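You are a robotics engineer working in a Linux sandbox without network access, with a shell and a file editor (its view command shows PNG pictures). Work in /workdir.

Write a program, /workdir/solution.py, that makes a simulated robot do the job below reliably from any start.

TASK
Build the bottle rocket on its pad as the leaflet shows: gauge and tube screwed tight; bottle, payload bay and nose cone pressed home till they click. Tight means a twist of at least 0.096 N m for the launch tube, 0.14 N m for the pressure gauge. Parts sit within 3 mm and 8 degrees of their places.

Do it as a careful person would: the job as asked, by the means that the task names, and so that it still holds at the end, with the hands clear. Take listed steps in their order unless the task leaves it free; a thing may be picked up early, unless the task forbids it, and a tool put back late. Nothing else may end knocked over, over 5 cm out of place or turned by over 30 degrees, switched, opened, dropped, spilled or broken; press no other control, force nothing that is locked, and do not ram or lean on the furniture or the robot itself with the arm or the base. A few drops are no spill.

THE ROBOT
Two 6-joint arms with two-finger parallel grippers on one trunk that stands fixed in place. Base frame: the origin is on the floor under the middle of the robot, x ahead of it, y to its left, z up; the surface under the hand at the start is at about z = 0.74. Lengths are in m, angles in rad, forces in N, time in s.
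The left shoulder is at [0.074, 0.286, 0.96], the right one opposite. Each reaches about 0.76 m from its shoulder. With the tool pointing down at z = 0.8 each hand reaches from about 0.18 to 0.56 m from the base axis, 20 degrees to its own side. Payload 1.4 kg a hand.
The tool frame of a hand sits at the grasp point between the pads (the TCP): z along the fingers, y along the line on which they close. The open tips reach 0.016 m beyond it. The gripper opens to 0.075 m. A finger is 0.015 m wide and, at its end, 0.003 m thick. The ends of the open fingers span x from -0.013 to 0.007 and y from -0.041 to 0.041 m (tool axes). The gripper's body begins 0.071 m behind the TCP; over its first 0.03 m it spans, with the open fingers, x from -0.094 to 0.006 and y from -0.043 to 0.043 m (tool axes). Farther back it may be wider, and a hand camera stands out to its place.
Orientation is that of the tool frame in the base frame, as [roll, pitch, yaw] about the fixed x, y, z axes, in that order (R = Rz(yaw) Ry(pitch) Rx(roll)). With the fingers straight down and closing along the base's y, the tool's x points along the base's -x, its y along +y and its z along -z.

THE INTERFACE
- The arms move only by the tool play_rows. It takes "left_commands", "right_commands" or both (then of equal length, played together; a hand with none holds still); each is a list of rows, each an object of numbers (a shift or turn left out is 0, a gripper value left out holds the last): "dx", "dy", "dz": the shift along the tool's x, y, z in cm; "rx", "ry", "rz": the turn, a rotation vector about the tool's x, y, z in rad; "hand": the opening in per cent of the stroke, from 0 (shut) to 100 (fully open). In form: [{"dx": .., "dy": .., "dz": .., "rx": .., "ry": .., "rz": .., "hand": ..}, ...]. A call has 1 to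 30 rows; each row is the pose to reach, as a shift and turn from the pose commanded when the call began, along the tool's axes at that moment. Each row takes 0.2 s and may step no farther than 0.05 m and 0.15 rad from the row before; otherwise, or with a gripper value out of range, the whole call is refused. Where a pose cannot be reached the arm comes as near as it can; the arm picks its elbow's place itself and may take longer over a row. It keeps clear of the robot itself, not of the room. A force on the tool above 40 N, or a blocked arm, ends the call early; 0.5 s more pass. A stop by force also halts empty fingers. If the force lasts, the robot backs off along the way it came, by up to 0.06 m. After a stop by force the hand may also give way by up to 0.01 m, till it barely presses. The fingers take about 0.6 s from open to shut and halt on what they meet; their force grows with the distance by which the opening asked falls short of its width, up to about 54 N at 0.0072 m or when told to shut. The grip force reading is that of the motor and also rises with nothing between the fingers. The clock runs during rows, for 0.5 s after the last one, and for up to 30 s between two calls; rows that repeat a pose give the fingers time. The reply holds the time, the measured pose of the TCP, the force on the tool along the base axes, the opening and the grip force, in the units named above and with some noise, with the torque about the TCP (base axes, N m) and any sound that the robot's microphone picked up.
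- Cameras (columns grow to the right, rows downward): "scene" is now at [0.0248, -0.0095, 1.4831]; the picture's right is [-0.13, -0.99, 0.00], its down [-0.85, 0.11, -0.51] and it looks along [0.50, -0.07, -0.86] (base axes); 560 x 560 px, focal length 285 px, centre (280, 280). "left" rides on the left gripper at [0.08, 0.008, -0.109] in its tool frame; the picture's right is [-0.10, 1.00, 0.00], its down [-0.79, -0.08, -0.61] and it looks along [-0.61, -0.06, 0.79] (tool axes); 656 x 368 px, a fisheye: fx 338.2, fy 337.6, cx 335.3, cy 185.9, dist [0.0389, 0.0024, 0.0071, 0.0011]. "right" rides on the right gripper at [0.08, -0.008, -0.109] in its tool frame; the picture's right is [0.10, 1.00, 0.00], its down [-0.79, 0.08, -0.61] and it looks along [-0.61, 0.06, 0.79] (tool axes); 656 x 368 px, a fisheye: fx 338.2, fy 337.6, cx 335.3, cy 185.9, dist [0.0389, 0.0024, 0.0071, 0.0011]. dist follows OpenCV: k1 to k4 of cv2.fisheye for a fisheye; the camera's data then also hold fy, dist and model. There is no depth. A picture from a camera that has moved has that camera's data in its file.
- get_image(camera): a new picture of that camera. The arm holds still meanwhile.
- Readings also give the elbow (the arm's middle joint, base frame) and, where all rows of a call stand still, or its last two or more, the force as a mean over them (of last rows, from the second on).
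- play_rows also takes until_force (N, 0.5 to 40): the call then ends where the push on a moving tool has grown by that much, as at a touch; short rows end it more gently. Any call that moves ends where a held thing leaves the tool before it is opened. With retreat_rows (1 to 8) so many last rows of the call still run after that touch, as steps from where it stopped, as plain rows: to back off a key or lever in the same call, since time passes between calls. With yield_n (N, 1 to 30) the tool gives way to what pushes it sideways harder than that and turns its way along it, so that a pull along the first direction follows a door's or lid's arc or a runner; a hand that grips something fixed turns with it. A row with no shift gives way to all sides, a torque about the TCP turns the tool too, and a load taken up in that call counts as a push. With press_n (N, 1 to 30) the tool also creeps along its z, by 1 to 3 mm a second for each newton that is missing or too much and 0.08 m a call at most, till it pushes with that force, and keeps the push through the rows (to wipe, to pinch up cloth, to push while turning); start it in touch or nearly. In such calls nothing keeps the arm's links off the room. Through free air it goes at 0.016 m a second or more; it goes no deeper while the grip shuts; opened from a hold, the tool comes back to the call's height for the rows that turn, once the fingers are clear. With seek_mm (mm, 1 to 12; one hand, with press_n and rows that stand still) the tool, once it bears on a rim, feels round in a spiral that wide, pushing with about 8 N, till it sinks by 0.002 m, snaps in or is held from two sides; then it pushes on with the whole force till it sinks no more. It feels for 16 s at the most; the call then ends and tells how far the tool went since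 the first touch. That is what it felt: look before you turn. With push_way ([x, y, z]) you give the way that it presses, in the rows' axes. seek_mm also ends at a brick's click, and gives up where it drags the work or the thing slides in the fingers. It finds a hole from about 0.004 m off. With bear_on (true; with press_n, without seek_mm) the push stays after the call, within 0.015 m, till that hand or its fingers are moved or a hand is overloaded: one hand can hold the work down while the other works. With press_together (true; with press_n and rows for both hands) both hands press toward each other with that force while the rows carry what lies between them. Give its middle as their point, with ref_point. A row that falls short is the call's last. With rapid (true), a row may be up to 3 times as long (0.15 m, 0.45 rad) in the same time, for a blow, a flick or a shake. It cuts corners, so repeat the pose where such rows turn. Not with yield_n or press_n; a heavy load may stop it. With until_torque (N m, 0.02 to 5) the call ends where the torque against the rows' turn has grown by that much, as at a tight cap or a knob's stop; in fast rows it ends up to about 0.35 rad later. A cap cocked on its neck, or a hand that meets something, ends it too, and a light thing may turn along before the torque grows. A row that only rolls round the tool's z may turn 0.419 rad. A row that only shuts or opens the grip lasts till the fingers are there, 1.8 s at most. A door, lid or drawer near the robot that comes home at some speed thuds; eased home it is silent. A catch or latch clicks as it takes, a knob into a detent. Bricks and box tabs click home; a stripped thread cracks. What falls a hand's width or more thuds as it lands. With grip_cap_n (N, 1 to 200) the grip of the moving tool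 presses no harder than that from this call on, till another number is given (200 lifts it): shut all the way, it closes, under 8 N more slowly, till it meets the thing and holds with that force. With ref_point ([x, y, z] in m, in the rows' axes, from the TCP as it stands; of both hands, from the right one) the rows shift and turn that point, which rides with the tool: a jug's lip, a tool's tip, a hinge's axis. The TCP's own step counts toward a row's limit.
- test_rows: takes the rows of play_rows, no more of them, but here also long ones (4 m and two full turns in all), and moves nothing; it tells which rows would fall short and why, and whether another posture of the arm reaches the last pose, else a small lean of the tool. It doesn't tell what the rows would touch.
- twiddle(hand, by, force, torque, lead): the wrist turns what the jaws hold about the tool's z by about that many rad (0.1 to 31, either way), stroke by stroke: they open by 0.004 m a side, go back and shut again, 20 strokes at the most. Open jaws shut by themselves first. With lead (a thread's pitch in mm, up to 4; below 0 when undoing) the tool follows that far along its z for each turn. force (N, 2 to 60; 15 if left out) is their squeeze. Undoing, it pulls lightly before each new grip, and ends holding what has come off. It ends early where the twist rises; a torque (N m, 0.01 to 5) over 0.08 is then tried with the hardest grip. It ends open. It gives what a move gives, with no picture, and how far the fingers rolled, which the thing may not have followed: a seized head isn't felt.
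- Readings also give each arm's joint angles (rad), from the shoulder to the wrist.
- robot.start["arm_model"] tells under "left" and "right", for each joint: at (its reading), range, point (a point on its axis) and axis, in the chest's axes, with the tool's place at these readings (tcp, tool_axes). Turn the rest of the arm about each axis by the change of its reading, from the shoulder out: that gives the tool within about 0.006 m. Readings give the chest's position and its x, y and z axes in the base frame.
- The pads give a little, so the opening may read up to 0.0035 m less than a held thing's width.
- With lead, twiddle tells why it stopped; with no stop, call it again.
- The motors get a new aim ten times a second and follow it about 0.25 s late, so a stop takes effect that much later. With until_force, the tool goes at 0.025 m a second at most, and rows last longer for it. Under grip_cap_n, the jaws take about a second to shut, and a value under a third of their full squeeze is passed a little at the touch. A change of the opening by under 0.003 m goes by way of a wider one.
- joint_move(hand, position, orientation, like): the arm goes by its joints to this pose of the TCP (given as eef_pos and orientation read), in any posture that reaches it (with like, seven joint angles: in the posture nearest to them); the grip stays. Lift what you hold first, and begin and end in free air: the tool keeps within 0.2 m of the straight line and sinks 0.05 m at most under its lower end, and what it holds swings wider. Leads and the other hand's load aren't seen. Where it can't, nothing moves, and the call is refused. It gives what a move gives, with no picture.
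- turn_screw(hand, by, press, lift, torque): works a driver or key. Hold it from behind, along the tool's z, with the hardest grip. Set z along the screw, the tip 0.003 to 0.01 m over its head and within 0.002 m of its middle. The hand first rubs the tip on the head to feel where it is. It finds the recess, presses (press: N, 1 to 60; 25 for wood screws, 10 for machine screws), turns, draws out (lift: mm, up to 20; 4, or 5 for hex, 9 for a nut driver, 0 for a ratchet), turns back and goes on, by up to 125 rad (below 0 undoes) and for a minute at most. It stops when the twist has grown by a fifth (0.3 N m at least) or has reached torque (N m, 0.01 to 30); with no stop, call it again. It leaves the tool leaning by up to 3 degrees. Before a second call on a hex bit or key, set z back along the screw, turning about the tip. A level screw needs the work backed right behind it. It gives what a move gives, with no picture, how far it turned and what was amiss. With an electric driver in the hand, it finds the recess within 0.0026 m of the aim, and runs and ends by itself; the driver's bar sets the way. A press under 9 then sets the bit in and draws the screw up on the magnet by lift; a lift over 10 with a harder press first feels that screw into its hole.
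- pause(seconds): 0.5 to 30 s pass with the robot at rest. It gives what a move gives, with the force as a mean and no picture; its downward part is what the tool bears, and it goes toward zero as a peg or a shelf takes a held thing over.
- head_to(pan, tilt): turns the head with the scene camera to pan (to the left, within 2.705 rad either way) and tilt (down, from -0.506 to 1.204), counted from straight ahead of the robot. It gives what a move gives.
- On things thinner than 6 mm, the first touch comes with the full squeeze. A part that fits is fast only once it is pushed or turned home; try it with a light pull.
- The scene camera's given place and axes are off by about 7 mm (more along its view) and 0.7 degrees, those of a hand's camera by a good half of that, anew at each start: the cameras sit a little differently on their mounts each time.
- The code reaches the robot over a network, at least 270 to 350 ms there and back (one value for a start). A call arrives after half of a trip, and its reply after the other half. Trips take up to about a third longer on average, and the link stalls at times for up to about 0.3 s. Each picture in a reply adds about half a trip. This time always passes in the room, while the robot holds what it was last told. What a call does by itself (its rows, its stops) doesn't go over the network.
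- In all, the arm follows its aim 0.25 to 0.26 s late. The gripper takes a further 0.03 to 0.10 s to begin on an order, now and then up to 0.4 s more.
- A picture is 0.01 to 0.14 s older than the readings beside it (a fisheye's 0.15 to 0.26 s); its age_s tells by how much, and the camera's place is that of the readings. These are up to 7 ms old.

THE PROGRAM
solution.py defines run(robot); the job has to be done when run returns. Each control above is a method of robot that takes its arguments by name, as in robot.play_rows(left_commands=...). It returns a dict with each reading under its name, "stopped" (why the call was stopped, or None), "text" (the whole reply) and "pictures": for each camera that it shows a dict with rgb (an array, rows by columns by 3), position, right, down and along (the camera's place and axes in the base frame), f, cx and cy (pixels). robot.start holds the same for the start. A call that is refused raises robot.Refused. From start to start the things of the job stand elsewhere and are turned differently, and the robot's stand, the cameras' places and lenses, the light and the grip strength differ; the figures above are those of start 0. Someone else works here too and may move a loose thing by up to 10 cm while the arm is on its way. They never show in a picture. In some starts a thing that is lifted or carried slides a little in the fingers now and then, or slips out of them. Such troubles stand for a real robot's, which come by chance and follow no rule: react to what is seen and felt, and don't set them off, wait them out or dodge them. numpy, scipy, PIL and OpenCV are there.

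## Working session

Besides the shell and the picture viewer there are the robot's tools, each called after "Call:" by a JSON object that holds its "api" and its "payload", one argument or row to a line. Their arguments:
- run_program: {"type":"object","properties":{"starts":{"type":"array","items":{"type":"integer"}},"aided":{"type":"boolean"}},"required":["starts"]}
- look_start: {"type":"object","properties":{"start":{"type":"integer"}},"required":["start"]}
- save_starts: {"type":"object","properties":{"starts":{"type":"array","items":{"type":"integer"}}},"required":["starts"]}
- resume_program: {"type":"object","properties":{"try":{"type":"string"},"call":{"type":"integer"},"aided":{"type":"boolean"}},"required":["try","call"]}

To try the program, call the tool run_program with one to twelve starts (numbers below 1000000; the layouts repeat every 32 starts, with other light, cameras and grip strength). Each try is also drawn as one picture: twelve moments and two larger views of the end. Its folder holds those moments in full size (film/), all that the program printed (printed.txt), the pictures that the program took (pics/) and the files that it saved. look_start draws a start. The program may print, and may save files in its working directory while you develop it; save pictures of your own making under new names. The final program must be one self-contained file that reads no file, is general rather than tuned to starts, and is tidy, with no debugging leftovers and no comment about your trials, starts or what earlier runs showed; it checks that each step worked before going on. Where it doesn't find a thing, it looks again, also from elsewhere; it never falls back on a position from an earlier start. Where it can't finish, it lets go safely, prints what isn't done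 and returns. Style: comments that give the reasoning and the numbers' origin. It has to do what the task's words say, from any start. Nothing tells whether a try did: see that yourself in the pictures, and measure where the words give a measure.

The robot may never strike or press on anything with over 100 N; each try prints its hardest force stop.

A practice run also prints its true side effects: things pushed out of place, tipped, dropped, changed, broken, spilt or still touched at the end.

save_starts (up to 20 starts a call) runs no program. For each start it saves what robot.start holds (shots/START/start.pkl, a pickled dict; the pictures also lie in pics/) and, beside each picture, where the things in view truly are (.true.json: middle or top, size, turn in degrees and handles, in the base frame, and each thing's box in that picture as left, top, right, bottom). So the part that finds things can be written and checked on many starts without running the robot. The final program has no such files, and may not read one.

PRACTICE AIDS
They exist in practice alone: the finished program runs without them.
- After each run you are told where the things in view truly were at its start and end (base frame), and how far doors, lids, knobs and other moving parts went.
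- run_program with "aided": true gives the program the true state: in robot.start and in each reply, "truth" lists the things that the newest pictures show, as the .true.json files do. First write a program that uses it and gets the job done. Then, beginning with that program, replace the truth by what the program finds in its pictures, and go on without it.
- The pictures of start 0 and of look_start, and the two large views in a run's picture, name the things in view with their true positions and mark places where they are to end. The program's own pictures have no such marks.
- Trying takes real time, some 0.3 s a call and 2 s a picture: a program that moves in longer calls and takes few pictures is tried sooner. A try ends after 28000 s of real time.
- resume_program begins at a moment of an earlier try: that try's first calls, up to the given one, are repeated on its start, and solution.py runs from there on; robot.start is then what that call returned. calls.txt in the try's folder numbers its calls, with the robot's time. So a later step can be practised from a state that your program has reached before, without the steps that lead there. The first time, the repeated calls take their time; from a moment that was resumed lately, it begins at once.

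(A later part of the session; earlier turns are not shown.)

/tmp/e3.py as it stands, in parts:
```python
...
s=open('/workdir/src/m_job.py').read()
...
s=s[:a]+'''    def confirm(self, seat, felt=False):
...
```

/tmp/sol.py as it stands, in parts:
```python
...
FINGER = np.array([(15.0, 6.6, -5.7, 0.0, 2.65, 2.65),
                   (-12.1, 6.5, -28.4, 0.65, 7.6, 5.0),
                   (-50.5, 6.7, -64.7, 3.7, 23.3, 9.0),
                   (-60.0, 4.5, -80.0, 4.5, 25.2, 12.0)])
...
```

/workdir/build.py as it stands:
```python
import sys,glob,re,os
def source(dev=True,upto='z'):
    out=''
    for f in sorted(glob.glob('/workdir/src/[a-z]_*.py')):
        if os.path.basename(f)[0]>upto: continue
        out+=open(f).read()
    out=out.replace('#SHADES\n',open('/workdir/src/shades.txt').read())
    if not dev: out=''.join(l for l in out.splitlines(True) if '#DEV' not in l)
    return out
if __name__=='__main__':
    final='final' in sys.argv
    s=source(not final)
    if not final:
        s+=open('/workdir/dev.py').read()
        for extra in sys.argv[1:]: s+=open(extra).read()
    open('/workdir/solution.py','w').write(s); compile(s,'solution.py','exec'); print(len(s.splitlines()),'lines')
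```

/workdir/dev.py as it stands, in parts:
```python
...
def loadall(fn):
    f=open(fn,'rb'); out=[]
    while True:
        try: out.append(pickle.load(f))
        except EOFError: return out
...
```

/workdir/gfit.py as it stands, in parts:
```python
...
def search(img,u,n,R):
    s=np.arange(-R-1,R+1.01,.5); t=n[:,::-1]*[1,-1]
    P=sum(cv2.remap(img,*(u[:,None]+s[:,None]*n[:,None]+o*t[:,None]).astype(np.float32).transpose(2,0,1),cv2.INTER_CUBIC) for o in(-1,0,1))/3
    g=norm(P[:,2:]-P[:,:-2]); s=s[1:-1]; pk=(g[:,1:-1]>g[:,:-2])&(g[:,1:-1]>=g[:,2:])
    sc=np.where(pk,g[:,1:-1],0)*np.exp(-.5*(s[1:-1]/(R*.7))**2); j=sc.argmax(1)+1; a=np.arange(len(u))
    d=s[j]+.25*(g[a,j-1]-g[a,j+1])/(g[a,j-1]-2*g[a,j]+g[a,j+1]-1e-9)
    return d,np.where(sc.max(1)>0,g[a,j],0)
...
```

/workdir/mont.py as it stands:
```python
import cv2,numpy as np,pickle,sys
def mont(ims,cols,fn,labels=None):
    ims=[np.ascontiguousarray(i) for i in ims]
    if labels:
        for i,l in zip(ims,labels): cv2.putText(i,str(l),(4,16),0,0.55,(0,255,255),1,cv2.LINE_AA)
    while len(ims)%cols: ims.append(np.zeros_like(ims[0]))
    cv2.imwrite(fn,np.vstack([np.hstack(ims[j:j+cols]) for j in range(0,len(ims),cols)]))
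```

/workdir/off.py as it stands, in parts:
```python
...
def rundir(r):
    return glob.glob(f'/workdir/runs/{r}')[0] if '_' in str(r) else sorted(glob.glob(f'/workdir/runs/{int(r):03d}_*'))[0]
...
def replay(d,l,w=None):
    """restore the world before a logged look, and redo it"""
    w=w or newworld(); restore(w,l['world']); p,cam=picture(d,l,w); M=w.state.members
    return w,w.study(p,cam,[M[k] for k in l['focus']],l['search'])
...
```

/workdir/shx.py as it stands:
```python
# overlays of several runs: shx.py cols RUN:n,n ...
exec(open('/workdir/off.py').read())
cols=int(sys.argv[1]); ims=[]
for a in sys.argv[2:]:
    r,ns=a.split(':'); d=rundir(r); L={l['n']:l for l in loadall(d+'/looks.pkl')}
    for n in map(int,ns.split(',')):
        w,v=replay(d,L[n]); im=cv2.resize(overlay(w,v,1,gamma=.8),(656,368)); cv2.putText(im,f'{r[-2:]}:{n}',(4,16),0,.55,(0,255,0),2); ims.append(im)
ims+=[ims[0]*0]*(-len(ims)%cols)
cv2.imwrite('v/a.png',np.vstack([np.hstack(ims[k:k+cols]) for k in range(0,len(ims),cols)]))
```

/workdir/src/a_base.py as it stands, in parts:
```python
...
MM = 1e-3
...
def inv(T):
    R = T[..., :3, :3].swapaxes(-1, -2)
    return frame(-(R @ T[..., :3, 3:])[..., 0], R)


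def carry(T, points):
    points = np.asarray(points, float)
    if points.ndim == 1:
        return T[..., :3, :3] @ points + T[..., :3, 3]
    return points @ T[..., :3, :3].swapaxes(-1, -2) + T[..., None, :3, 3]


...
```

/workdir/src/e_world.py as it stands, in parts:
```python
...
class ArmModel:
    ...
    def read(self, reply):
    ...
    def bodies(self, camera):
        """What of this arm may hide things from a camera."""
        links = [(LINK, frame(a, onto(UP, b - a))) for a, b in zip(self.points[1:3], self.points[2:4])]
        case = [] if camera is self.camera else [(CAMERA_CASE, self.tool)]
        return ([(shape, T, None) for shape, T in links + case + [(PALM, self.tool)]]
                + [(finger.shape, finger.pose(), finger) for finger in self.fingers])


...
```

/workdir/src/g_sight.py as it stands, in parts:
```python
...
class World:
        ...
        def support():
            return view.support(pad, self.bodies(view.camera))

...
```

```bash
cd /workdir; awk -F'[][]' '$2>=974 && $2<=1045' runs/063_start242/log.txt | cut -c1-165; echo ......; awk -F'[][]' '$2>=1230 && $2<=1258' runs/063_start242/log.txt | cut -c1-165
```

```text
[974] look r | bay 0.55 e[1.3 5.6 1.6] t0/0
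[974] home? bay [-0.  -0.   2.1] lean 0.4 score 0.55
[974] mark
[974] === ballast
[974] leg 4.3 left tilt 30 goal
[977] look l | ballast 0.79 e[ 4.2  2.6 -0.1] t0/0
[984] look l | ballast 0.81 e[ 4.2  2.6 -0.1] t0/0
[986] gap 42.1
[988] look l | ballast 0.73 e[ 3.7  1.6 -0.1] t1/1
[988] leg 3.9 left tilt 29 goal
[990] look l | bay 0.35 e[1.2 5.4 0.1] t0/0 | ballast 0.46 e[3.  4.  1.4] t1/1
[992] helper worth 2.1 far 0.25
[993] aligned ballast aside [0. 0. 0.]
[994] look l | bay 0.33 e[1.1 5.4 0.4] t1/0 | ballast 0.40 e[2.4 4.4 1.3] t0/1
[995] look r | bay 0.62 e[1.  5.5 0.6] t1/0 | ballast 0.51 e[1.5 5.  1.8] t0/1
[996]   to 16.5 h 17.2 off [0.4 0.2] [-0.1 -0.   0.1] F [ 0.1 -0.9  1.1] 
[997]   to 13.5 h 14.2 off [ 0.1 -0.3] [-0.2 -0.1  0.1] F [ 0.8 -1.4  1.7] 
[998] look l | bay 0.32 e[1.  5.5 0.7] t1/0 | ballast 0.42 e[2.  5.1 1.2] t1/1
[999] look r | bay 0.59 e[1.  5.5 0.8] t1/0 | ballast 0.53 e[2.  5.1 1.2] t1/1
[1000]   to 10.5 h 11.9 off [ 0.6 -0.5] [-0.1  0.1  0.2] F [ 2.2 -0.6  1.4] 
[1001]   to 7.5 h 8.8 off [0.7 0. ] [-0.1 -0.  -0.2] F [ 0.1 -0.2  0.5] 
[1002]   to 4.5 h 5.9 off [-0.   0.5] [ 0.1  0.  -0.2] F [ 1.2 -0.8  0.9] 
[1003]   to 1.5 h 5.3 off [ 1.6 -0.2] [-0.2 -0.3 -0.2] F [ 0.2 -2.3  3.4] 
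[1004]   to -1.5 h 5.3 off [ 4.  -2.5] [-0.7 -0.9 -0.2] F [ 1.4 -1.4  5.3] 
[1006] aligned ballast aside [-0.8  0.8  0. ]
[1007] look l | bay 0.35 e[1.1 5.2 0.9] t1/0 | ballast 0.39 e[2.3 4.9 1.2] t1/1
[1008] look r | bay 0.60 e[1.2 5.3 1. ] t1/0 | ballast 0.77 e[2.1 5.1 1.3] t1/1
[1009]   to 16.5 h 17.5 off [1.4 1.3] [0.1 0.1 0.3] F [ 4.1 -2.9  1.6] 
[1010]   to 13.5 h 14.0 off [-0.3  0.1] [ 0.1 -0.   0.1] F [ 2.5 -2.4  0.9] 
[1011] look l | bay 0.32 e[1.2 5.2 1. ] t1/0 | ballast 0.44 e[2.2 4.7 2. ] t1/2
[1012] look r | bay 0.58 e[1.2 5.3 1. ] t1/0 | ballast 0.57 e[2.2 4.8 2. ] t1/2
[1013]   to 10.5 h 11.9 off [-0. -0.] [ 0.1  0.1 -0.4] F [ 0.6 -0.9  0.2] 
[1014]   to 7.5 h 9.1 off [-0.5  0.1] [ 0.1  0.1 -0.3] F [ 3.4 -1.9  1.4] 
[1015]   to 4.5 h 7.2 off [ 0.3 -0.5] [-0.2 -0.2 -0. ] F [ 3.5 -2.5  1.5] 
[1016]   to 1.5 h 5.3 off [ 1.4 -1.5] [-0.5 -0.5 -0. ] F [ 2.  -1.   1.7] 
[1017]   to -1.5 h 5.1 off [ 2.5 -1.6] [-0.8 -0.7  0. ] F [-2.4  1.5  0.3] 
[1018]   to -4.5 h 5.0 off [ 2.5 -2.7] [-1.  -1.1 -0.1] F [ 1.3 -0.5  2.7] 
[1020] aligned ballast aside [ 0.1 -1.6  0. ]
[1021] look l | bay 0.36 e[1.3 5.2 1.1] t1/0 | ballast 0.37 e[1.7 5.3 1.2] t1/2
[1022] look r | bay 0.60 e[1.4 5.2 1.1] t1/0 | ballast 0.69 e[1.7 5.3 1.3] t1/2
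[1023]   to 16.5 h 18.5 off [-2.1  1.6] [ 0.   0.2 -0.1] F [ 1.4 -0.3  0.1] 
[1024]   to 13.5 h 18.5 off [ 0.2 -0.1] [-0.4 -0.3 -0.1] F [-0.5 -0.9  0.2] 
[1025] look l | bay 0.32 e[1.4 5.1 1.2] t2/0 | ballast 0.39 e[2.4 4.5 1.2] t2/3
[1026] look r | bay 0.56 e[1.5 5.1 1.2] t2/0 | ballast 0.64 e[2.4 4.6 1.3] t2/3
[1027]   to 10.5 h 16.5 off [ 0.8 -0.4] [-0.5 -0.5 -0.3] F [-0.4  0.2  0.5] 
[1028]   to 7.5 h 10.9 off [ 0.4 -0.5] [0.1 0.2 0. ] F [ 0.6  0.  -0.2] 
[1029]   to 4.5 h 8.1 off [-0.1  0.3] [0.1 0.2 0. ] F [1.2 0.1 0.4] 
[1030]   to 1.5 h 6.9 off [ 1.4 -1. ] [-0.1 -0.3  0. ] F [ 1.9 -0.9  1.6] 
[1031]   to -1.5 h 5.2 off [ 1.6 -1.2] [-0.4 -0.5  0.1] F [ 0.8 -0.8  2.3] 
[1032]   to -4.5 h 5.1 off [ 3.3 -2.2] [-0.6 -0.9  0.1] F [ 0.4 -1.   3.6] 
[1034] aligned ballast aside [1.2 1.5 0. ]
[1035] look l | bay 0.34 e[1.3 5.  1.2] t2/0 | ballast 0.40 e[2.1 5.  1.2] t1/2
[1036] look r | bay 0.57 e[1.5 5.  1.3] t2/0 | ballast 0.73 e[2.3 5.  1.3] t1/2
[1037]   to 16.5 h 18.1 off [-1.3  0.4] [ 0.4  0.3 -0.1] F [ 1.2 -1.4 -0.2] 
[1038]   to 13.5 h 17.0 off [ 0.7 -0.7] [-0.1 -0.1  0. ] F [ 3.4 -3.   0.9] 
[1039] look l | bay 0.35 e[1.5 5.  1.3] t2/0 | ballast 0.43 e[1.8 5.5 2.1] t2/2
[1040] look r | bay 0.55 e[1.5 5.  1.3] t2/0 | ballast 0.58 e[1.9 5.5 2.2] t2/2
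[1041]   to 10.5 h 13.0 off [0.5 0.2] [0.2 0.3 0.1] F [ 2.1 -1.9  2.3] 
[1042]   to 7.5 h 8.6 off [-0.9 -0.3] [ 0.2  0.3 -0. ] F [ 0.3 -1.2 -0.6] 
[1043]   to 4.5 h 6.6 off [ 0.  -0.1] [0.  0.1 0.1] F [-0.5  0.8 -0.3] 
[1044]   to 1.5 h 5.3 off [ 0.5 -0.4] [-0.  -0.1  0. ] F [ 4.4 -3.3  0.6] 
[1045]   to -1.5 h 4.8 off [ 1.5 -1.3] [-0.2 -0.4  0. ] F [ 0.7 -1.1  1.9] 
......
[1230] aligned ballast aside [ 2.1 -1.3  0. ]
[1231] look l | bay 0.37 e[3.3 4.4 1.4] t1/0 | ballast 0.44 e[3.6 4.1 1.5] t1/1
[1232] look r | bay 0.71 e[3.6 4.2 1.4] t1/0 | ballast 0.63 e[3.7 4.  1.5] t1/1
[1233]   to 16.5 h 15.1 off [-3.3  1. ] [ 0.2  0.1 -0.1] F [-0.4  1.  -0.1] 
[1234]   to 13.5 h 15.4 off [ 0.4 -1.4] [-0.3 -0.7  0. ] F [-0.6 -0.1  0.4] 
[1235] look l | bay 0.33 e[3.5 4.2 1.3] t1/0 | ballast 0.42 e[3.9 4.7 1.4] t1/2
[1236] look r | bay 0.68 e[3.6 4.2 1.3] t1/0 | ballast 0.55 e[3.9 4.8 1.5] t1/2
[1237]   to 10.5 h 11.5 off [ 0.1 -0.6] [-0.2 -0.2 -0.1] F [ 1.1 -0.2  0.3] 
[1238]   to 7.5 h 8.3 off [-0.1 -1.2] [-0.1 -0.1 -0.1] F [-4.   3.  -1.6] 
[1239]   to 4.5 h 7.6 off [ 2.3 -1.5] [-0.5 -0.6  0. ] F [ 2.7 -1.1  2.4] 
[1240]   to 1.5 h 7.0 off [ 4.9 -2.7] [-0.9 -1.2  0. ] F [ 1.1 -1.   1.7] 
[1242] aligned ballast aside [-0.7  2.7  0. ]
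[1243] look l | bay 0.43 e[3.4 4.3 1.3] t1/0 | ballast 0.40 e[3.1 3.8 1.3] t1/1
[1244] look r | bay 0.70 e[3.6 4.2 1.3] t1/0 | ballast 0.69 e[3.2 3.8 1.3] t1/1
[1245]   to 16.5 h 12.0 off [-0.5  0.1] [ 0.4  0.8 -0.1] F [ 2.1 -1.2  0.9] 
[1246]   to 13.5 h 8.9 off [-0.8  0.4] [0.3 0.5 0. ] F [ 1.6 -1.3  0.6] 
[1247] look l | bay 0.37 e[3.6 4.1 1.3] t1/0 | ballast 0.45 e[3.1 3.8 1.4] t1/1
[1248] look r | bay 0.67 e[3.6 4.1 1.3] t1/0 | ballast 0.69 e[3.2 3.7 1.4] t1/1
[1249]   to 10.5 h 7.6 off [ 0.9 -0.4] [-0.2 -0.1  0.2] F [ 0.9 -0.6  0.9] 
[1250]   to 7.5 h 6.3 off [ 1.3 -1.6] [-0.4 -0.3 -0. ] F [ 2.3 -2.7  0.2] 
[1251]   to 4.5 h 4.6 off [ 1.5 -0.9] [-0.6 -0.4  0. ] F [ 1.2 -2.1  0.9] 
[1252]   to 1.5 h 4.4 off [ 3.7 -2.4] [-0.9 -1.   0. ] F [ 0.7 -0.3  2.2] 
[1253]   press h 3.6 off [ 2.4 -1.  -0.1 -0.6 -0.7  0. ] F [-0.2  0.8  2.8] 
[1257] look l | ballast 0.51 e[3.1 4.7 1.4] t1/0
[1258] look r | ballast 0.55 e[3.8 4.2 1.2] t1/0
[1258] home? ballast [ 0.3 -0.6 -0.2] lean 1.0 score 0.55
[1258] mark
[1258] === chute
[1258] leg 3.4 right tilt 30 goal
```

```bash
cd /workdir; export OMP_NUM_THREADS=1 OPENBLAS_NUM_THREADS=1; awk -F'[][]' '$2>=905 && $2<=945' runs/063_start243/log.txt | cut -c1-165; grep -n "ballast" runs/063_start243/log.txt | head -5 | cut -c1-200; cat > y4.py <<'E'
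exec(open('/workdir/off.py').read())
for d in sorted(glob.glob('runs/063_*')+glob.glob('runs/057_*')):
    out=[]
    for l in loadall(d+'/looks.pkl'):
        w=None
        for m in l['world']['members']:
            if m.get('kind')=='ballast' and m['parent'] is not None and 'kind' not in l['world']['members'][m['parent']]:
                tips=np.array([(x,0,FINGER[0,0]) for x in FINGER[0,1:3]])*MM
                out.append((l['n'],carry(inv(m['local']),tips)[:,2].min()*1e3,np.degrees(np.arccos(-m['local'][2,2]))))
    if out: print(d[-12:],' '.join(f'{n}:{h:.1f}' for n,h,t in out[:6]),'tilt %.0f'%out[0][2])
E
python3 y4.py
```

```text
[906] look l | bay 0.71 e[ 0.5 -9.9  1.4] t1/0
[907] look r | bay 0.69 e[ 0.3 -9.8  1.4] t0/0
[907] home? bay [ 0.3 -0.1  2.2] lean 0.5 score 0.71
[907] mark
[907] === ballast
[907] leg 4.7 left tilt 50 goal
[910] look l | ballast 0.73 e[-8.  -9.2 -0.1] t0/0
[916] look l | ballast 0.59 e[ -9.  -10.1   0. ] t180/0
[916] TROUBLE the ballast has moved
[916] === ballast
[916] leg 9.9 right tilt 165 air
[920] look r | ballast 0.89 e[-8.9 -9.4  0. ] t180/0
[925] look r | ballast 0.66 e[-8.8 -9.4  0. ] t180/0
[929] gap 42.3
[931] look r | ballast 1.11 e[ -9.  -10.3   0.9] t179/0
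[931] leg 8.2 right tilt 165 air
[933] look r | ballast 0.71 e[-0.3 -9.5 -2. ] t76/105
[935] look l | ballast 0.41 e[ 0.1 -9.4 -0.8] t76/105
[940] look l | ballast 0.40 e[  0.2 -10.4  -0.5] t76/105
[942] gap 42.0
662:[907] === ballast
664:[910] look l | ballast 0.73 e[-8.  -9.2 -0.1] t0/0
665:[916] look l | ballast 0.59 e[ -9.  -10.1   0. ] t180/0
666:[916] TROUBLE the ballast has moved
667:[916] === ballast
057_start128 717:7.1 719:6.4 723:6.5 724:6.5 727:6.4 728:6.4 tilt 39
057_start129 861:8.8 863:8.7 867:8.6 868:8.6 871:8.2 872:8.2 tilt 30
057_start131 862:11.1 864:10.9 868:10.9 869:11.0 872:11.2 873:11.2 tilt 40
057_start132 872:12.5 874:11.6 878:11.6 879:11.7 882:11.8 883:11.8 tilt 40
057_start133 815:9.3 817:9.0 821:9.2 822:9.3 825:9.4 826:9.5 tilt 40
057_start134 683:10.1 685:9.7 689:9.7 690:9.8 693:9.8 694:9.9 tilt 20
057_start136 742:10.6 744:10.4 748:10.4 749:10.5 752:9.9 753:10.0 tilt 20
057_start148 884:10.0 886:10.0 890:10.1 891:10.4 894:10.5 895:10.5 tilt 40
057_start155 709:10.7 711:10.6 715:10.7 716:10.8 719:11.0 720:11.0 tilt 20
057_start156 41:11.2 43:10.8 939:9.2 941:8.9 945:9.0 946:9.0 tilt 30
057_start157 1017:8.1 1019:7.9 1023:8.0 1024:8.1 1027:7.2 1028:7.4 tilt 20
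063_start226 824:12.4 826:12.1 830:12.1 831:12.1 834:11.7 835:11.7 tilt 30
063_start231 774:8.7 776:9.4 780:9.5 781:9.6 784:9.8 785:9.8 tilt 20
063_start234 769:9.3 771:9.2 775:9.2 776:9.2 779:8.9 780:8.9 tilt 20
063_start235 761:8.5 763:7.3 767:7.3 768:7.2 771:7.2 772:7.2 tilt 50
063_start236 795:9.4 797:9.5 801:9.5 802:9.5 805:9.1 806:9.2 tilt 40
063_start237 779:11.1 781:10.5 785:10.5 786:10.5 789:10.2 790:10.3 tilt 40
063_start238 1294:9.5 1296:8.9 1300:9.0 1301:9.0 1304:9.0 1305:9.0 tilt 30
063_start239 732:9.5 734:8.8 738:8.9 739:9.0 742:9.1 743:9.1 tilt 30
063_start240 804:10.1 806:9.8 810:9.9 811:10.0 814:10.5 815:10.4 tilt 20
063_start241 857:8.1 859:7.7 865:7.8 866:7.8 869:7.4 870:7.5 tilt 29
063_start242 988:8.5 990:8.1 994:8.1 995:8.0 998:7.7 999:7.6 tilt 29
063_start243 931:12.2 933:12.3 935:12.2 940:11.8 946:9.3 948:8.8 tilt 164
```

```bash
cd /workdir; awk -F'[][]' '$2>=944 && $2<=1030' runs/063_start238/log.txt | cut -c1-165; echo ....; awk -F'[][]' '$2>=1205 && $2<=1239' runs/063_start238/log.txt | cut -c1-165
```

```text
[944] look r | pad 1.36 e[  6.  -11.9   0. ] t0/0
[944] askew 0.0
[944] mark
[944] === bottle
[944] leg 2.6 left tilt 50 goal
[947] look l | bottle 0.98 e[ 12.1 -11.1   0.1] t0/0
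[953] look l | bottle 0.97 e[ 12.1 -11.1   0.1] t0/0
[955] gap 50.2
[957] look l | bottle 0.94 e[ 12.6 -11.4   0.3] t1/0
[957] leg 2.5 left tilt 50 goal
[959] look l | bottle 0.61 e[  5.1 -11.7   0.8] t0/1 | tube nan e[  7.6 -12.4   0.4] t0/0
[961] helper worth 2.6 far 0.25
[962] aligned bottle aside [0. 0. 0.]
[963] look l | bottle 0.64 e[  6.9 -12.1   1.7] t0/1 | tube nan e[  7.6 -12.4   0.4] t0/0
[964]   reconsider bottle 143 28 best 54 of 5 staying 54 move 1
[964] look r | bottle 0.78 e[  7.6 -12.1   0.5] t1/1 | tube 0.77 e[  7.5 -12.3   0.4] t0/0
[965]   to 82.5 h 78.1 off [-0.6  1.2] [0.5 0.5 0.1] F [ 4.9 -3.7  1.4] 
[966]   to 80.5 h 76.0 off [ 0.5 -0.1] [-0.   0.1  0.1] F [ 1.9 -2.4  1.2] 
[967] look l | bottle 0.61 e[  7.9 -11.4  -0.5] t0/0 | tube nan e[  7.5 -12.3   0.4] t0/0
[968] look r | bottle 0.93 e[  7.9 -11.2  -0.3] t0/0 | tube 0.84 e[  7.5 -12.3   0.4] t0/0
[969]   to 78.5 h 74.2 off [0.3 0. ] [-0.  -0.   0.1] F [ 1.6 -0.7 -0.1] 
[970]   to 76.5 h 73.4 off [ 0.4 -0.2] [-0.1 -0.1  0.1] F [ 1.2 -0.7  0.9] 
[971]   to 74.5 h 71.0 off [-0.1 -0.2] [-0.1 -0.   0.1] F [-1.1  1.2  0. ] 
[972]   to 72.5 h 70.7 off [1.1 0.4] [-0.2 -0.1  0.2] F [ 1.9 -2.1 -0.2] 
[973]   to 70.5 h 67.8 off [-0.1 -0.7] [-0.1 -0.1  0.1] F [-0.4  0.2 -0.1] 
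[974]   to 68.5 h 67.5 off [ 0.4 -0.4] [-0.1 -0.2  0.1] F [-6.6  5.1 -3.5] 
[975]   to 66.5 h 68.7 off [ 0.4 -0.6] [-0.2 -0.3  0. ] F [ 1.3 -0.1  0.3] 
[977] aligned bottle aside [-0.6  0.5  0. ]
[978] look l | bottle 0.59 e[  7.3 -12.    0.9] t1/0 | tube nan e[  7.5 -12.3   0.4] t0/0
[979] look r | bottle 0.86 e[  7.5 -11.9   0.7] t0/0 | tube 0.84 e[  7.4 -12.6   0.4] t0/0
[980]   to 82.5 h 82.7 off [ 0.3 -0.1] [ 0.  -0.   0.2] F [ 3.5 -3.3  0.6] 
[981]   to 80.5 h 79.9 off [0.4 0.1] [ 0.  -0.   0.2] F [ 3.7 -2.8  1.7] 
[982] look l | bottle 0.62 e[  7.8 -11.7   0.5] t0/0 | tube nan e[  7.4 -12.6   0.4] t0/0
[983] look r | bottle 0.93 e[  7.6 -11.4   0.6] t0/0 | tube 0.84 e[  7.4 -12.7   0.4] t0/0
[984]   to 78.5 h 78.9 off [-0.7 -1.3] [-0.2 -0.1 -0.1] F [ 6.6 -4.6  2.5] 
[985]   to 76.5 h 75.8 off [-0.8 -0.8] [-0.1 -0.   0. ] F [ 3.5 -3.   1.4] 
[986]   to 74.5 h 73.4 off [-1.  -0.6] [-0.1 -0.   0. ] F [-5.6  4.6 -2.3] 
[987]   to 72.5 h 74.0 off [ 0.1 -1.3] [-0.2 -0.1 -0. ] F [0.5 0.2 1.7] 
[988]   to 70.5 h 72.8 off [ 0.8 -0.5] [-0.3 -0.2  0.1] F [-0.3  0.1  0.9] 
[989]   to 68.5 h 69.7 off [-0.1 -0.6] [-0.2 -0.1 -0. ] F [ 0.5 -0.6  1.7] 
[990]   to 66.5 h 69.9 off [ 0.5 -2.3] [-0.4 -0.4 -0.1] F [ 5.5 -3.2  1.9] 
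[991]   to 64.5 h 69.7 off [ 3.4 -2. ] [-0.6 -0.8  0.1] F [ 3.6 -2.9  1.9] 
[993] aligned bottle aside [ 0.1 -1.1  0. ]
[994] look l | bottle 0.59 e[  7.4 -11.    0.8] t1/1 | tube nan e[  7.4 -12.7   0.4] t0/0
[995] look r | bottle 0.94 e[  7.6 -11.    0.7] t1/1 | tube 1.20 e[  7.3 -13.1   0.3] t0/0
[996]   to 82.5 h 77.6 off [-0.7  1.2] [0.2 0.3 0. ] F [ 3.9 -3.   0.3] 
[997]   to 80.5 h 78.0 off [0.3 0.4] [0.1 0.2 0. ] F [ 1.2 -1.3  0.8] 
[998] look l | bottle 0.61 e[  7.8 -11.6   0.4] t0/0 | tube nan e[  7.3 -13.1   0.3] t0/0
[999] look r | bottle 0.87 e[  8.  -11.6   0.2] t0/0 | tube 0.82 e[  7.3 -13.2   0.3] t0/0
[1000]   to 78.5 h 75.9 off [ 0.6 -0.1] [-0.  0. -0.] F [ 0.5  0.6 -0.6] 
[1001]   to 76.5 h 73.2 off [ 0.3 -0.4] [-0.   0.1 -0. ] F [0.1 1.4 0. ] 
[1002]   to 74.5 h 71.4 off [-0.   0.4] [-0.   0.1 -0. ] F [ 1.7 -1.7 -0.1] 
[1003]   to 72.5 h 69.3 off [0.1 0.3] [-0.  0. -0.] F [ 2.4 -0.9  1.1] 
[1004]   to 70.5 h 69.6 off [0.4 0.2] [-0.1 -0.1  0.1] F [ 3.  -2.5  1.3] 
[1005]   to 68.5 h 69.4 off [ 2.1 -0.9] [-0.3 -0.4  0.1] F [ 2.  -2.5  1.4] 
[1006]   to 66.5 h 69.2 off [ 2.4 -1.3] [-0.3 -0.6  0.2] F [ 0.4 -0.7  1. ] 
[1008] aligned bottle aside [0.8 1.  0. ]
[1009] look l | bottle 0.55 e[  7.1 -11.9   0.2] t1/1 | tube nan e[  7.3 -13.2   0.3] t0/0
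[1010] look r | bottle 0.93 e[  7.3 -11.9   0.1] t1/1 | tube 1.23 e[  7.2 -13.6   0.3] t0/0
[1011]   to 82.5 h 77.5 off [-2.2 -1. ] [ 0.3  0.2 -0.3] F [ 6.4 -4.6  1. ] 
[1012]   to 80.5 h 77.9 off [ 0.1 -0.5] [ 0.  -0.1 -0.2] F [ 5.6 -3.9  1.9] 
[1013] look l | bottle 0.57 e[  7.3 -10.9   1.1] t0/0 | tube nan e[  7.2 -13.6   0.3] t0/0
[1014] look r | bottle 0.91 e[  7.4 -11.   -0.2] t0/0 | tube 0.82 e[  7.2 -13.6   0.3] t0/0
[1015]   to 78.5 h 75.0 off [-0.   0.4] [ 0.1 -0.  -0.2] F [ 1.7 -1.1 -1.1] 
[1016]   to 76.5 h 74.9 off [ 0.9 -0.3] [-0.  -0.2 -0.1] F [ 0.4 -1.   0.4] 
[1017]   to 74.5 h 71.6 off [0.1 0.7] [ 0.  -0.1 -0.1] F [ 1.3 -1.6  1.3] 
[1018]   to 72.5 h 71.3 off [ 0.6 -0.8] [-0.1 -0.2 -0.1] F [ 0.3 -1.   0.5] 
[1019]   to 70.5 h 70.1 off [0.7 0.4] [-0.1 -0.2  0.3] F [ 1.4 -1.1 -0.6] 
[1020]   to 68.5 h 70.3 off [ 0.8 -0.3] [-0.1 -0.2  0.2] F [ 1.3 -1.9  0.7] 
[1021]   to 66.5 h 69.8 off [ 0.5 -1.2] [-0.2 -0.3  0.1] F [ 2.9 -2.7  1.4] 
[1023] aligned bottle aside [-1.5 -0.3  0. ]
[1024] look l | bottle 0.57 e[  7.1 -10.4   0.1] t0/0 | tube nan e[  7.2 -13.6   0.3] t0/0
[1025] look r | bottle 0.97 e[  7.5 -10.6  -0.1] t1/0 | tube 1.21 e[  7.2 -13.8   0.3] t0/0
[1026]   to 82.5 h 78.6 off [0.2 1.7] [0.2 0.3 0. ] F [ 2.1 -1.4  0.8] 
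[1027]   to 80.5 h 77.2 off [-0.3  0.3] [ 0.1  0.2 -0.2] F [-2.   2.7 -0.8] 
[1028] look l | bottle 0.59 e[  7.  -12.4   0.5] t0/0 | tube nan e[  7.2 -13.8   0.3] t0/0
[1029] look r | bottle 0.92 e[  7.2 -12.3   0.5] t0/0 | tube 0.84 e[  7.2 -13.9   0.3] t0/0
[1030]   to 78.5 h 77.1 off [1.  0.2] [ 0.1  0.1 -0.1] F [ 1.6 -1.9  0.8] 
....
[1205]   to 62.5 h 70.9 off [ 2.1 -1.9] [-0.5 -0.6  0.2] F [-3.6  3.2  1. ] 
[1207] aligned bottle aside [0.8 1.  0. ]
[1208] look l | bottle 0.49 e[  8.2 -11.2   0.7] t1/1 | tube nan e[  8.  -13.7   0.2] t0/0
[1209] look r | bottle 0.93 e[  8.5 -11.4   0.7] t1/1 | tube 1.33 e[  8.2 -13.9   0.1] t0/0
[1210]   to 82.5 h 83.8 off [-1.1 -1. ] [-0.5  0.4  0.1] F [ 1.9 -2.5  1.4] 
[1211]   to 80.5 h 82.2 off [-0.5 -0.5] [-0.3 -0.1  0.1] F [-0.1 -0.3 -0.4] 
[1212] look l | bottle 0.55 e[  8.9 -12.5   0.3] t1/0 | tube nan e[  8.2 -13.9   0.2] t0/0
[1213] look r | bottle 0.93 e[  9.  -12.5   0.4] t0/0 | tube 1.28 e[  8.2 -13.9   0.1] t0/0
[1214]   to 78.5 h 79.0 off [-0.8 -0.5] [-0.1  0.2 -0. ] F [0.6 0.3 1.3] 
[1215]   to 76.5 h 77.8 off [-1.3 -1.1] [-0.1  0.2 -0. ] F [ 3.6 -2.2  0.3] 
[1216]   to 74.5 h 76.1 off [0.3 0.7] [-0.1  0.2  0.1] F [ 0.6 -0.7  0.9] 
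[1217]   to 72.5 h 74.9 off [0.5 0.2] [-0.1  0.1  0.1] F [ 0.9 -0.9  1.6] 
[1218]   to 70.5 h 72.4 off [0.9 0.1] [-0.1  0.1  0.1] F [ 0.5 -0.8  0.6] 
[1219]   to 68.5 h 71.3 off [ 0.4 -1.1] [-0.2  0.  -0. ] F [ 3.6 -3.5  0.7] 
[1220]   to 66.5 h 67.3 off [-0.4 -0.5] [-0.1  0.2 -0. ] F [-3.1  2.1  0.1] 
[1221]   to 64.5 h 66.2 off [-0.1 -0.1] [-0.1  0.1 -0. ] F [ 0.8 -1.3  0.9] 
[1222]   to 56.5 h 58.8 off [0.9 0.2] [-0.1  0.1  0.1] F [-0.1 -0.3  0.9] 
[1223]   to 48.5 h 50.0 off [0.1 0.5] [-0.1  0.   0.1] F [ 0.3 -0.4  0.3] 
[1224]   to 40.5 h 43.2 off [0.2 0.1] [-0.1  0.   0.1] F [ 0.8 -1.3  0. ] 
[1225]   to 32.5 h 34.0 off [-0.7 -1.2] [-0.1  0.   0. ] F [ 3.  -2.   0.1] 
[1226]   to 24.5 h 26.5 off [0.2 0.9] [-0.   0.1  0.2] F [ 0.4 -0.8  1.6] 
[1227]   to 16.5 h 17.8 off [-0.4 -0.3] [-0.   0.1  0.1] F [-1.7  1.4  0.6] 
[1228]   to 8.5 h 9.9 off [0.8 0.7] [-0.   0.1  0.2] F [-0.2 -0.1  1.3] 
[1229]   to 0.5 h 1.5 off [0.6 0.2] [-0.   0.1  0.2] F [1.3 0.4 0.9] 
[1230]   to -2.0 h 0.0 off [1.5 0.3] [-0.1  0.   0.2] F [-4.7  2.6  0.9] 
[1231]   >> heard: snap
[1231]   press h -1.9 off [ 1.  -0.4 -0.  -0.2 -0.5  0. ] F [-2.2  0.9  5.2] snap
[1232]   press h -1.7 off [ 2.1 -0.7 -0.  -0.4 -0.7  0.1] F [-1.6  1.2  5.9] snap
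[1236] look l | bottle 0.50 e[  7.2 -13.2  -0.4] t0/0
[1237] look r | bottle 0.82 e[  7.9 -13.9  -0.9] t0/0
[1237] home? bottle [ 0.1  0.1 -1.1] lean 0.5 score 0.82
[1238] look l | pad nan e[  6.2 -11.9   0. ] t0/0
[1239] look r | pad 0.72 e[  6.3 -12.1   0. ] t0/0
[1239] askew 0.2
[1239] mark
[1239] === bay
[1239] leg 2.7 right tilt 40 goal
```

```bash
cd /workdir; export OMP_NUM_THREADS=1 OPENBLAS_NUM_THREADS=1; for s in 057_start128 063_start235 063_start241 063_start226; do echo $s; awk '/aligned ballast/{f=1} /home\? ballast/{if(f){print; exit}} f' runs/$s/log.txt | grep -v "look l" | tail -7 | cut -c1-130; done; python3 shx.py 2 063_start243:910,916 063_start242:984,988,998,999
```

```text
057_start128
[773]   to 7.5 h 7.2 off [ 0.7 -0.5] [ 0.  -0.2 -0.2] F [ 1.  -1.   1.3] 
[774]   to 4.5 h 6.3 off [ 2.3 -1.1] [-0.2 -0.5 -0.1] F [-3.1  2.2 -1.2] 
[775]   to 1.5 h 5.3 off [ 1.9 -1.8] [-0.5 -0.5 -0.3] F [ 1.4 -1.8 -0.1] 
[776]   to -1.5 h 5.0 off [ 2.5 -3. ] [-0.8 -0.6 -0.4] F [ 0.6 -1.   2.3] 
[777]   press h 3.8 off [-0.7 -0.8  0.  -0.2  0.1 -0.3] F [-3.3  3.6 -0.2] 
[782] look r | ballast 0.41 e[-3.7  2.7  1.2] t1/0
[782] home? ballast [0.2 0.5 0.7] lean 0.3 score 0.50
063_start235
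[775]   to 4.5 h 6.2 off [0.2 2. ] [ 0.4 -0.3  0.1] F [-1.2 -2.   1.3] 
[776]   to 1.5 h 2.8 off [ 0.3 -0. ] [ 0.3 -0.2 -0.1] F [-0.2 -0.6 -0.9] 
[777]   to -2.3 h 2.8 off [1.7 1.3] [ 0.7 -0.7 -0.1] F [-0.3  0.7  1.4] 
[778]   to -6.1 h 2.6 off [3.5 2.1] [ 1.1 -1.3  0. ] F [-2.1 -1.9  0.7] 
[779]   press h 2.3 off [ 1.6  0.7 -0.1  0.6 -0.7 -0.1] F [-0.2 -0.8  2.1] 
[784] look r | ballast 0.81 e[3.3 2.7 1.5] t1/0
[784] home? ballast [0.5 0.3 0.3] lean 0.5 score 0.81
063_start241
[872]   to 7.5 h 6.6 off [2.3 1.2] [ 0.3 -0.4  0.1] F [1.6 0.8 1.9] 
[873]   to 4.5 h 2.5 off [1.6 0. ] [ 0.2 -0.2 -0.1] F [-4.4 -2.9 -2.1] 
[874]   to 1.0 h 2.9 off [1.9 1.5] [ 0.4 -0.5  0.1] F [1.5 1.2 2.5] 
[875]   to -2.9 h 3.3 off [2.8 2.4] [ 0.8 -1.2  0.1] F [6.  3.4 3.9] 
[876]   press h 2.0 off [-0.4  0.6 -0.1  0.3 -0.4  0.1] F [-0.2  0.1  2.6] 
[881] look r | ballast 0.63 e[1.5 3.  1.8] t1/0
[881] home? ballast [ 0.6 -0.1  1.1] lean 1.0 score 0.63
063_start226
[838]   to 4.5 h 4.6 off [0.1 0.1] [-0.1  0.  -0. ] F [1.4 0.1 0.8] 
[839]   to 1.5 h 2.5 off [ 0.2 -0.6] [-0.2 -0.1  0.1] F [0.1 0.5 1.4] 
[840]   to -2.0 h 1.0 off [ 0.5 -0.8] [-0.3 -0.2  0.1] F [ 0.9 -0.4  3.6] 
[841]   to -4.1 h 0.7 off [ 0.6 -0.9] [-0.3 -0.2  0.1] F [-0.6  0.6  4.6] 
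[842]   press h 0.7 off [-0.6 -0.2 -0.   0.  -0.3  0.1] F [0.2 0.4 0.2] 
[847] look r | ballast 0.49 e[ 2.5 -4.6  0.6] t1/0
[847] home? ballast [0.  0.4 0.1] lean 0.3 score 0.52
```

View /workdir/v/a.png

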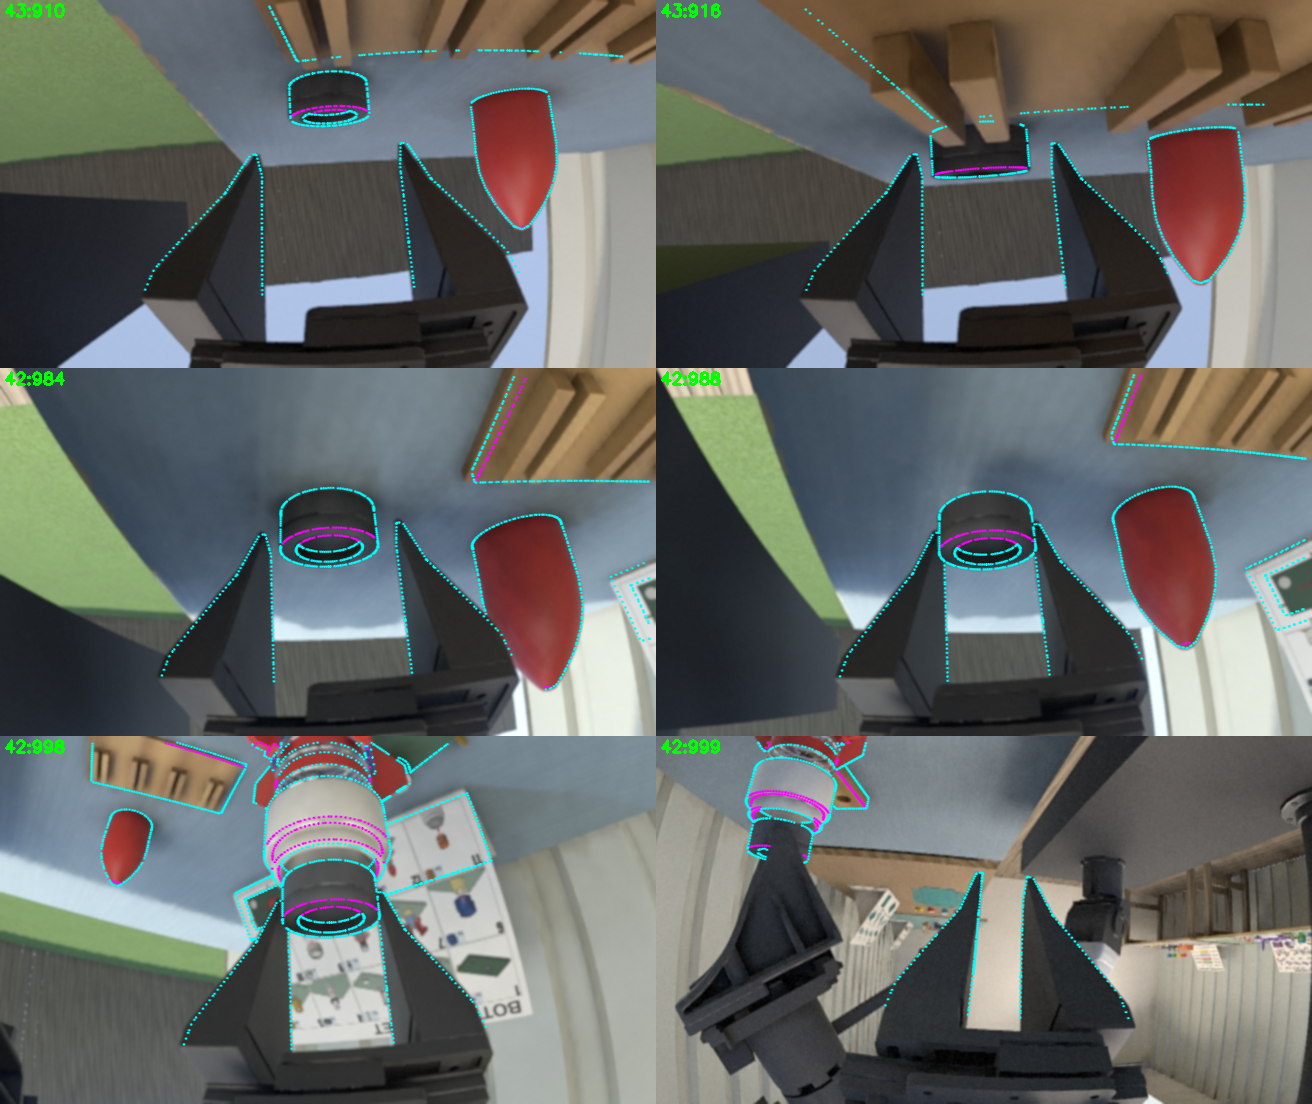

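```bash
cd /workdir; cat > y5.py <<'E'
import re,sys,numpy as np,glob
def vec(s): return np.array([float(x) for x in re.findall(r'-?\d+\.?\d*',s)])
def tries(fn):
    out=[];cur=None
    for l in open(fn):
        n=int(l[1:l.index(']')]) if l.startswith('[') else 0
        if 'aligned' in l:
            cur=dict(n=n,kind=l.split()[2],aside=vec(l[l.index('aside'):])[:2],steps=[],rel=None,ok=False,press=[]); out.append(cur)
        elif cur is not None:
            if '] look' in l and len(cur['steps'])<=2:
                es={m[0]:vec(m[1]) for m in re.findall(r'\| (\w+) \S+ e\[([^\]]*)\]',l)}
                if cur['kind'] in es and len(es)==2: cur['rel']=es[cur['kind']]-[v for k,v in es.items() if k!=cur['kind']][0]
            m=re.search(r'to (\S+) h (\S+) off \[([^\]]*)\].*F \[([^\]]*)\]',l)
            if m: cur['steps'].append((float(m[1]),float(m[2]),vec(m[3]),vec(m[4])))
            m=re.search(r'(press|click \d+) h (\S+)',l)
            if m: cur['press'].append(float(m[2]))
            if 'home?' in l or '=== screw' in l: cur['ok']=True; cur=None
            elif 'TROUBLE' in l: cur=None
    return out
MOUTH=dict(fin=44.3,bottle=71,bay=22,ballast=8,chute=5,nose=8.6,collar=28,can=8,gauge=11.5,tube=16,seal=79)
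if __name__=='__main__':
    np.set_printoptions(precision=1,suppress=True)
    for fn in sys.argv[2:]:
        for t in tries(f'runs/{fn}/log.txt'):
            if t['kind'] in sys.argv[1].split(',') and t['steps']:
                hs=[s[1] for s in t['steps']]; m=MOUTH[t['kind']]
                at=[s for s in t['steps'] if s[1]>m-0.5][-1:] or t['steps'][:1]
                i=next((k for k,s in enumerate(t['steps']) if s[1]<m+1),len(hs)-1); s=t['steps'][i]
                tot=s[2]+t['aside']-(t['rel'][:2] if t['rel'] is not None else 0)
                print(fn[-3:],t['n'],t['kind'],'OK ' if t['ok'] else '-- ','as',t['aside'],'rel',t['rel'],'true',tot,'h',' '.join(f'{h:.0f}' if abs(h-m)>9 else f'{h:.1f}' for h in hs[2:][:11]),'Fz %.0f'%t['steps'][-1][3][2],t['press'][:2])
E
python3 y5.py fin,chute,nose 063_start238 | cut -c1-190; awk -F'[][]' '$2>=1385 && $2<=1402' runs/063_start238/log.txt | cut -c1-150
```

```text
238 406 fin OK  as [0. 0.] rel [ 8.  -3.9  5.1] true [-8.6  5.1] h 58 54 54 51.0 50.8 48.3 46.2 45.3 44.6 41.7 39.6 Fz 1 []
238 465 fin --  as [0. 0.] rel [-0.1  1.1  0.5] true [-0.4 -2.5] h 57 54 54 53 50.7 49.5 46.6 45.6 44.4 45.0 44.6 Fz 3 []
238 484 fin --  as [-0.3  0.3] rel [1.  1.4 0.6] true [-0.5 -2. ] h 54 54 52.9 51.3 51.6 Fz 2 []
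238 497 fin --  as [ 0.1 -0.6] rel [0.3 1.1 0.7] true [ 0.7 -1.8] h 57 55 54 53 51.8 51.2 51.3 50.9 Fz 3 []
238 513 fin --  as [0.5 0.6] rel [0.4 1.9 0.2] true [ 0.2 -1.8] h 58 56 54 51.4 50.4 50.7 48.5 46.4 45.5 45.3 45.2 Fz 5 []
238 533 fin OK  as [-0.9 -0.2] rel [0.4 1.1 0.9] true [-0.8 -0.9] h 57 57 56 54 49.3 48.5 47.4 44.8 43.7 42.2 40.2 Fz 1 []
238 582 fin --  as [0. 0.] rel [-1.4 -1.   0.1] true [2.  3.9] h 54 51.7 52.0 51.9 51.5 51.9 Fz 3 []
238 596 fin OK  as [-0.3  0.3] rel [-1.6  0.2  0. ] true [ 1.3 -0.4] h 54 51.7 51.1 48.2 47.2 45.5 43.7 42.8 40.5 40.3 35.3 Fz 2 []
238 677 fin --  as [0. 0.] rel [-0.6  1.2  0. ] true [ 0.3 -0.4] h 57 54 55 52.3 52.0 50.4 46.8 45.3 44.2 44.0 43.8 Fz 4 []
238 697 fin --  as [-0.3  0.3] rel [-0.6  0.9  0. ] true [0.4 0.6] h 55 51.8 51.6 51.3 48.7 48.1 47.1 45.4 44.2 43.9 43.7 Fz 3 []
238 717 fin OK  as [ 0.1 -0.6] rel [-0.2  0.7  0. ] true [ 0.1 -1.4] h 58 54 52.7 50.6 47.3 47.4 45.3 44.6 43.7 42.4 40.5 Fz 2 []
238 783 fin --  as [0. 0.] rel [-4.6  0.7  0. ] true [ 5.6 -0.5] h 15 12 9 9 8 8 Fz 5 []
238 797 fin --  as [-0.8  0.8] rel [-1.2  0.6  1. ] true [0.4 0.8] h 15 12 10 9 9 Fz 4 []
238 810 fin --  as [ 0.1 -1.6] rel [-1.   0.5  0.5] true [ 0.9 -1.2] h 15 12 10 9 9 Fz 4 []
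238 823 fin --  as [1.2 1.5] rel [-2.4  2.2  1.1] true [ 0.7 -1. ] h 14 11 10 10 9 Fz 4 []
238 836 fin --  as [-2.2 -0.4] rel [-2.7  2.2  1.1] true [ 0.5 -2.6] h 14 12 10 9 9 9 Fz 5 []
238 850 fin --  as [ 2.1 -1.3] rel [-2.   2.6  1.3] true [ 0.7 -3.4] h 15 12 10 10 9 Fz 3 []
238 863 fin --  as [-0.7  2.7] rel [-1.5  2.4  2.2] true [ 0.6 -1.4] h 12 10 8 5 4 4 Fz 6 [4.6]
238 878 fin --  as [-1.4 -2.6] rel [-1.7  0.9  1.3] true [-1.3 -0.8] h 11 9 9 7 3 -0 Fz 2 [-0.1]
238 913 fin OK  as [0. 0.] rel [0.2 1.8 0.1] true [ 0.4 -2.2] h 58 57 55 53.0 52.7 50.4 48.8 46.2 44.8 44.0 42.1 Fz 1 []
238 1334 chute --  as [0. 0.] rel [9.7 2.5 9.5] true [-7.3 -0.1] h 14 14 14 13.6 14 Fz 5 []
238 1349 chute --  as [-0.8  0.8] rel [8.9 3.6 9.3] true [-6.3 -1.5] h 16 14 15 14 14 Fz -0 []
238 1362 chute --  as [ 0.1 -1.6] rel [8.  2.2 8.2] true [-5.1 -3.1] h 17 13.9 13.1 13.5 13.3 Fz 5 []
238 1375 chute OK  as [1.2 1.5] rel [ 0.6 -0.7 -0.2] true [0.9 2.5] h 17 13.1 8.3 4.1 -0.2 Fz 1 [-0.5]
238 1420 nose --  as [0. 0.] rel [ 7.7  4.2 10.9] true [-4.7 -2.1] h 18 18 18 18 17.3 17.4 Fz 1 []
238 1434 nose --  as [-0.6  0.5] rel [ 9.9  8.3 12.6] true [-7.6 -6.4] h 30 Fz 3 []
238 1443 nose --  as [ 0.1 -1.1] rel [ 8.9  6.3 11.3] true [-8.8 -6.8] h 30 Fz 1 []
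238 1452 nose --  as [0.8 1. ] rel [11.2  7.5 12.1] true [-8.2 -6.1] h 30 Fz -1 []
238 1461 nose --  as [-1.5 -0.3] rel [ 8.7  7.5 11.2] true [-7.7 -7.2] h  Fz 3 []
[1385]   to 0.5 h 4.1 off [0.3 0.3] [-0.1  0.5  0. ] F [2.  1.5 1.3] 
[1386]   to -2.5 h -0.2 off [-0.2 -0.4] [-0.6  0.5 -0.1] F [2.5 1.4 0.8] 
[1387]   press h -0.5 off [-0.2 -0.1  0.  -0.5  0.4 -0. ] F [1.  1.4 0.8] 
[1391] look l | chute 0.72 e[  9.6 -13.    8.7] t2/6
[1392] look r | chute 0.73 e[  9.3 -12.6   8.5] t3/6
[1392] home? chute [ 0.5 -0.   7.5] lean 1.9 score 0.73
[1392] helper worth 2.9 far 0.25
[1394] look l | chute -0.12 e[  9.3 -12.6   8.5] t3/6
[1395] look r | chute 0.43 e[  9.2 -12.5   8.5] t3/6
[1395] home? chute [0.5 0.1 7.6] lean 2.0 score 0.43
[1395] helper worth 3.3 far 0.2
[1397]   swinging [-3.2  1.1 -1.   0.4  0.5  0.4]
[1399] look l | chute 0.68 e[  9.2 -12.6   8.5] t3/6
[1400] look r | chute 0.67 e[  9.1 -12.5   8.5] t3/6
[1400] home? chute [0.4 0.1 7.6] lean 2.1 score 0.68
[1400]   find chute [(0.56, [0.52, -0.07]), (0.49, [0.52, -0.07])] ballast
[1400] TROUBLE the chute does not sit in its place
[1400] === chute
[1400] home? chute [-0.8  0.7  1.8] lean 4.8 score 0.56
[1400] home? chute [-0.8  0.7  1.8] lean 4.8 score 0.56
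[1400] mark
[1400] === nose
[1400] leg 2.6 right tilt 40 goal
```

```bash
cd /workdir; export OMP_NUM_THREADS=1 OPENBLAS_NUM_THREADS=1; cat > y6.py <<'E'
exec(open('/workdir/off.py').read())
d=rundir('063_start243'); L={l['n']:l for l in loadall(d+'/looks.pkl')}
o=World.which_way_up
def ww(s,thing,T,views,support=None):
    r=o(s,thing,T,views,support); print(thing.kind,thing.touched,'support',support,len(views[0].support(thing,s.bodies(views[0].camera))),s.merits,r is not None); return r
World.which_way_up=ww
for n in (910,916,920,925): print(n); replay(d,L[n])
E
python3 y6.py
```

```text
910
916
ballast False support 0.3175818136651288 127 [(0, 0, 0.57, 20), (180, -95, 0.57, 25), (0, 0, 0.55, 25), (90, -130, 0.0, 0), (90, -170, 0.0, 0), (90, 10, 0.0, 0)] True
920
925
```

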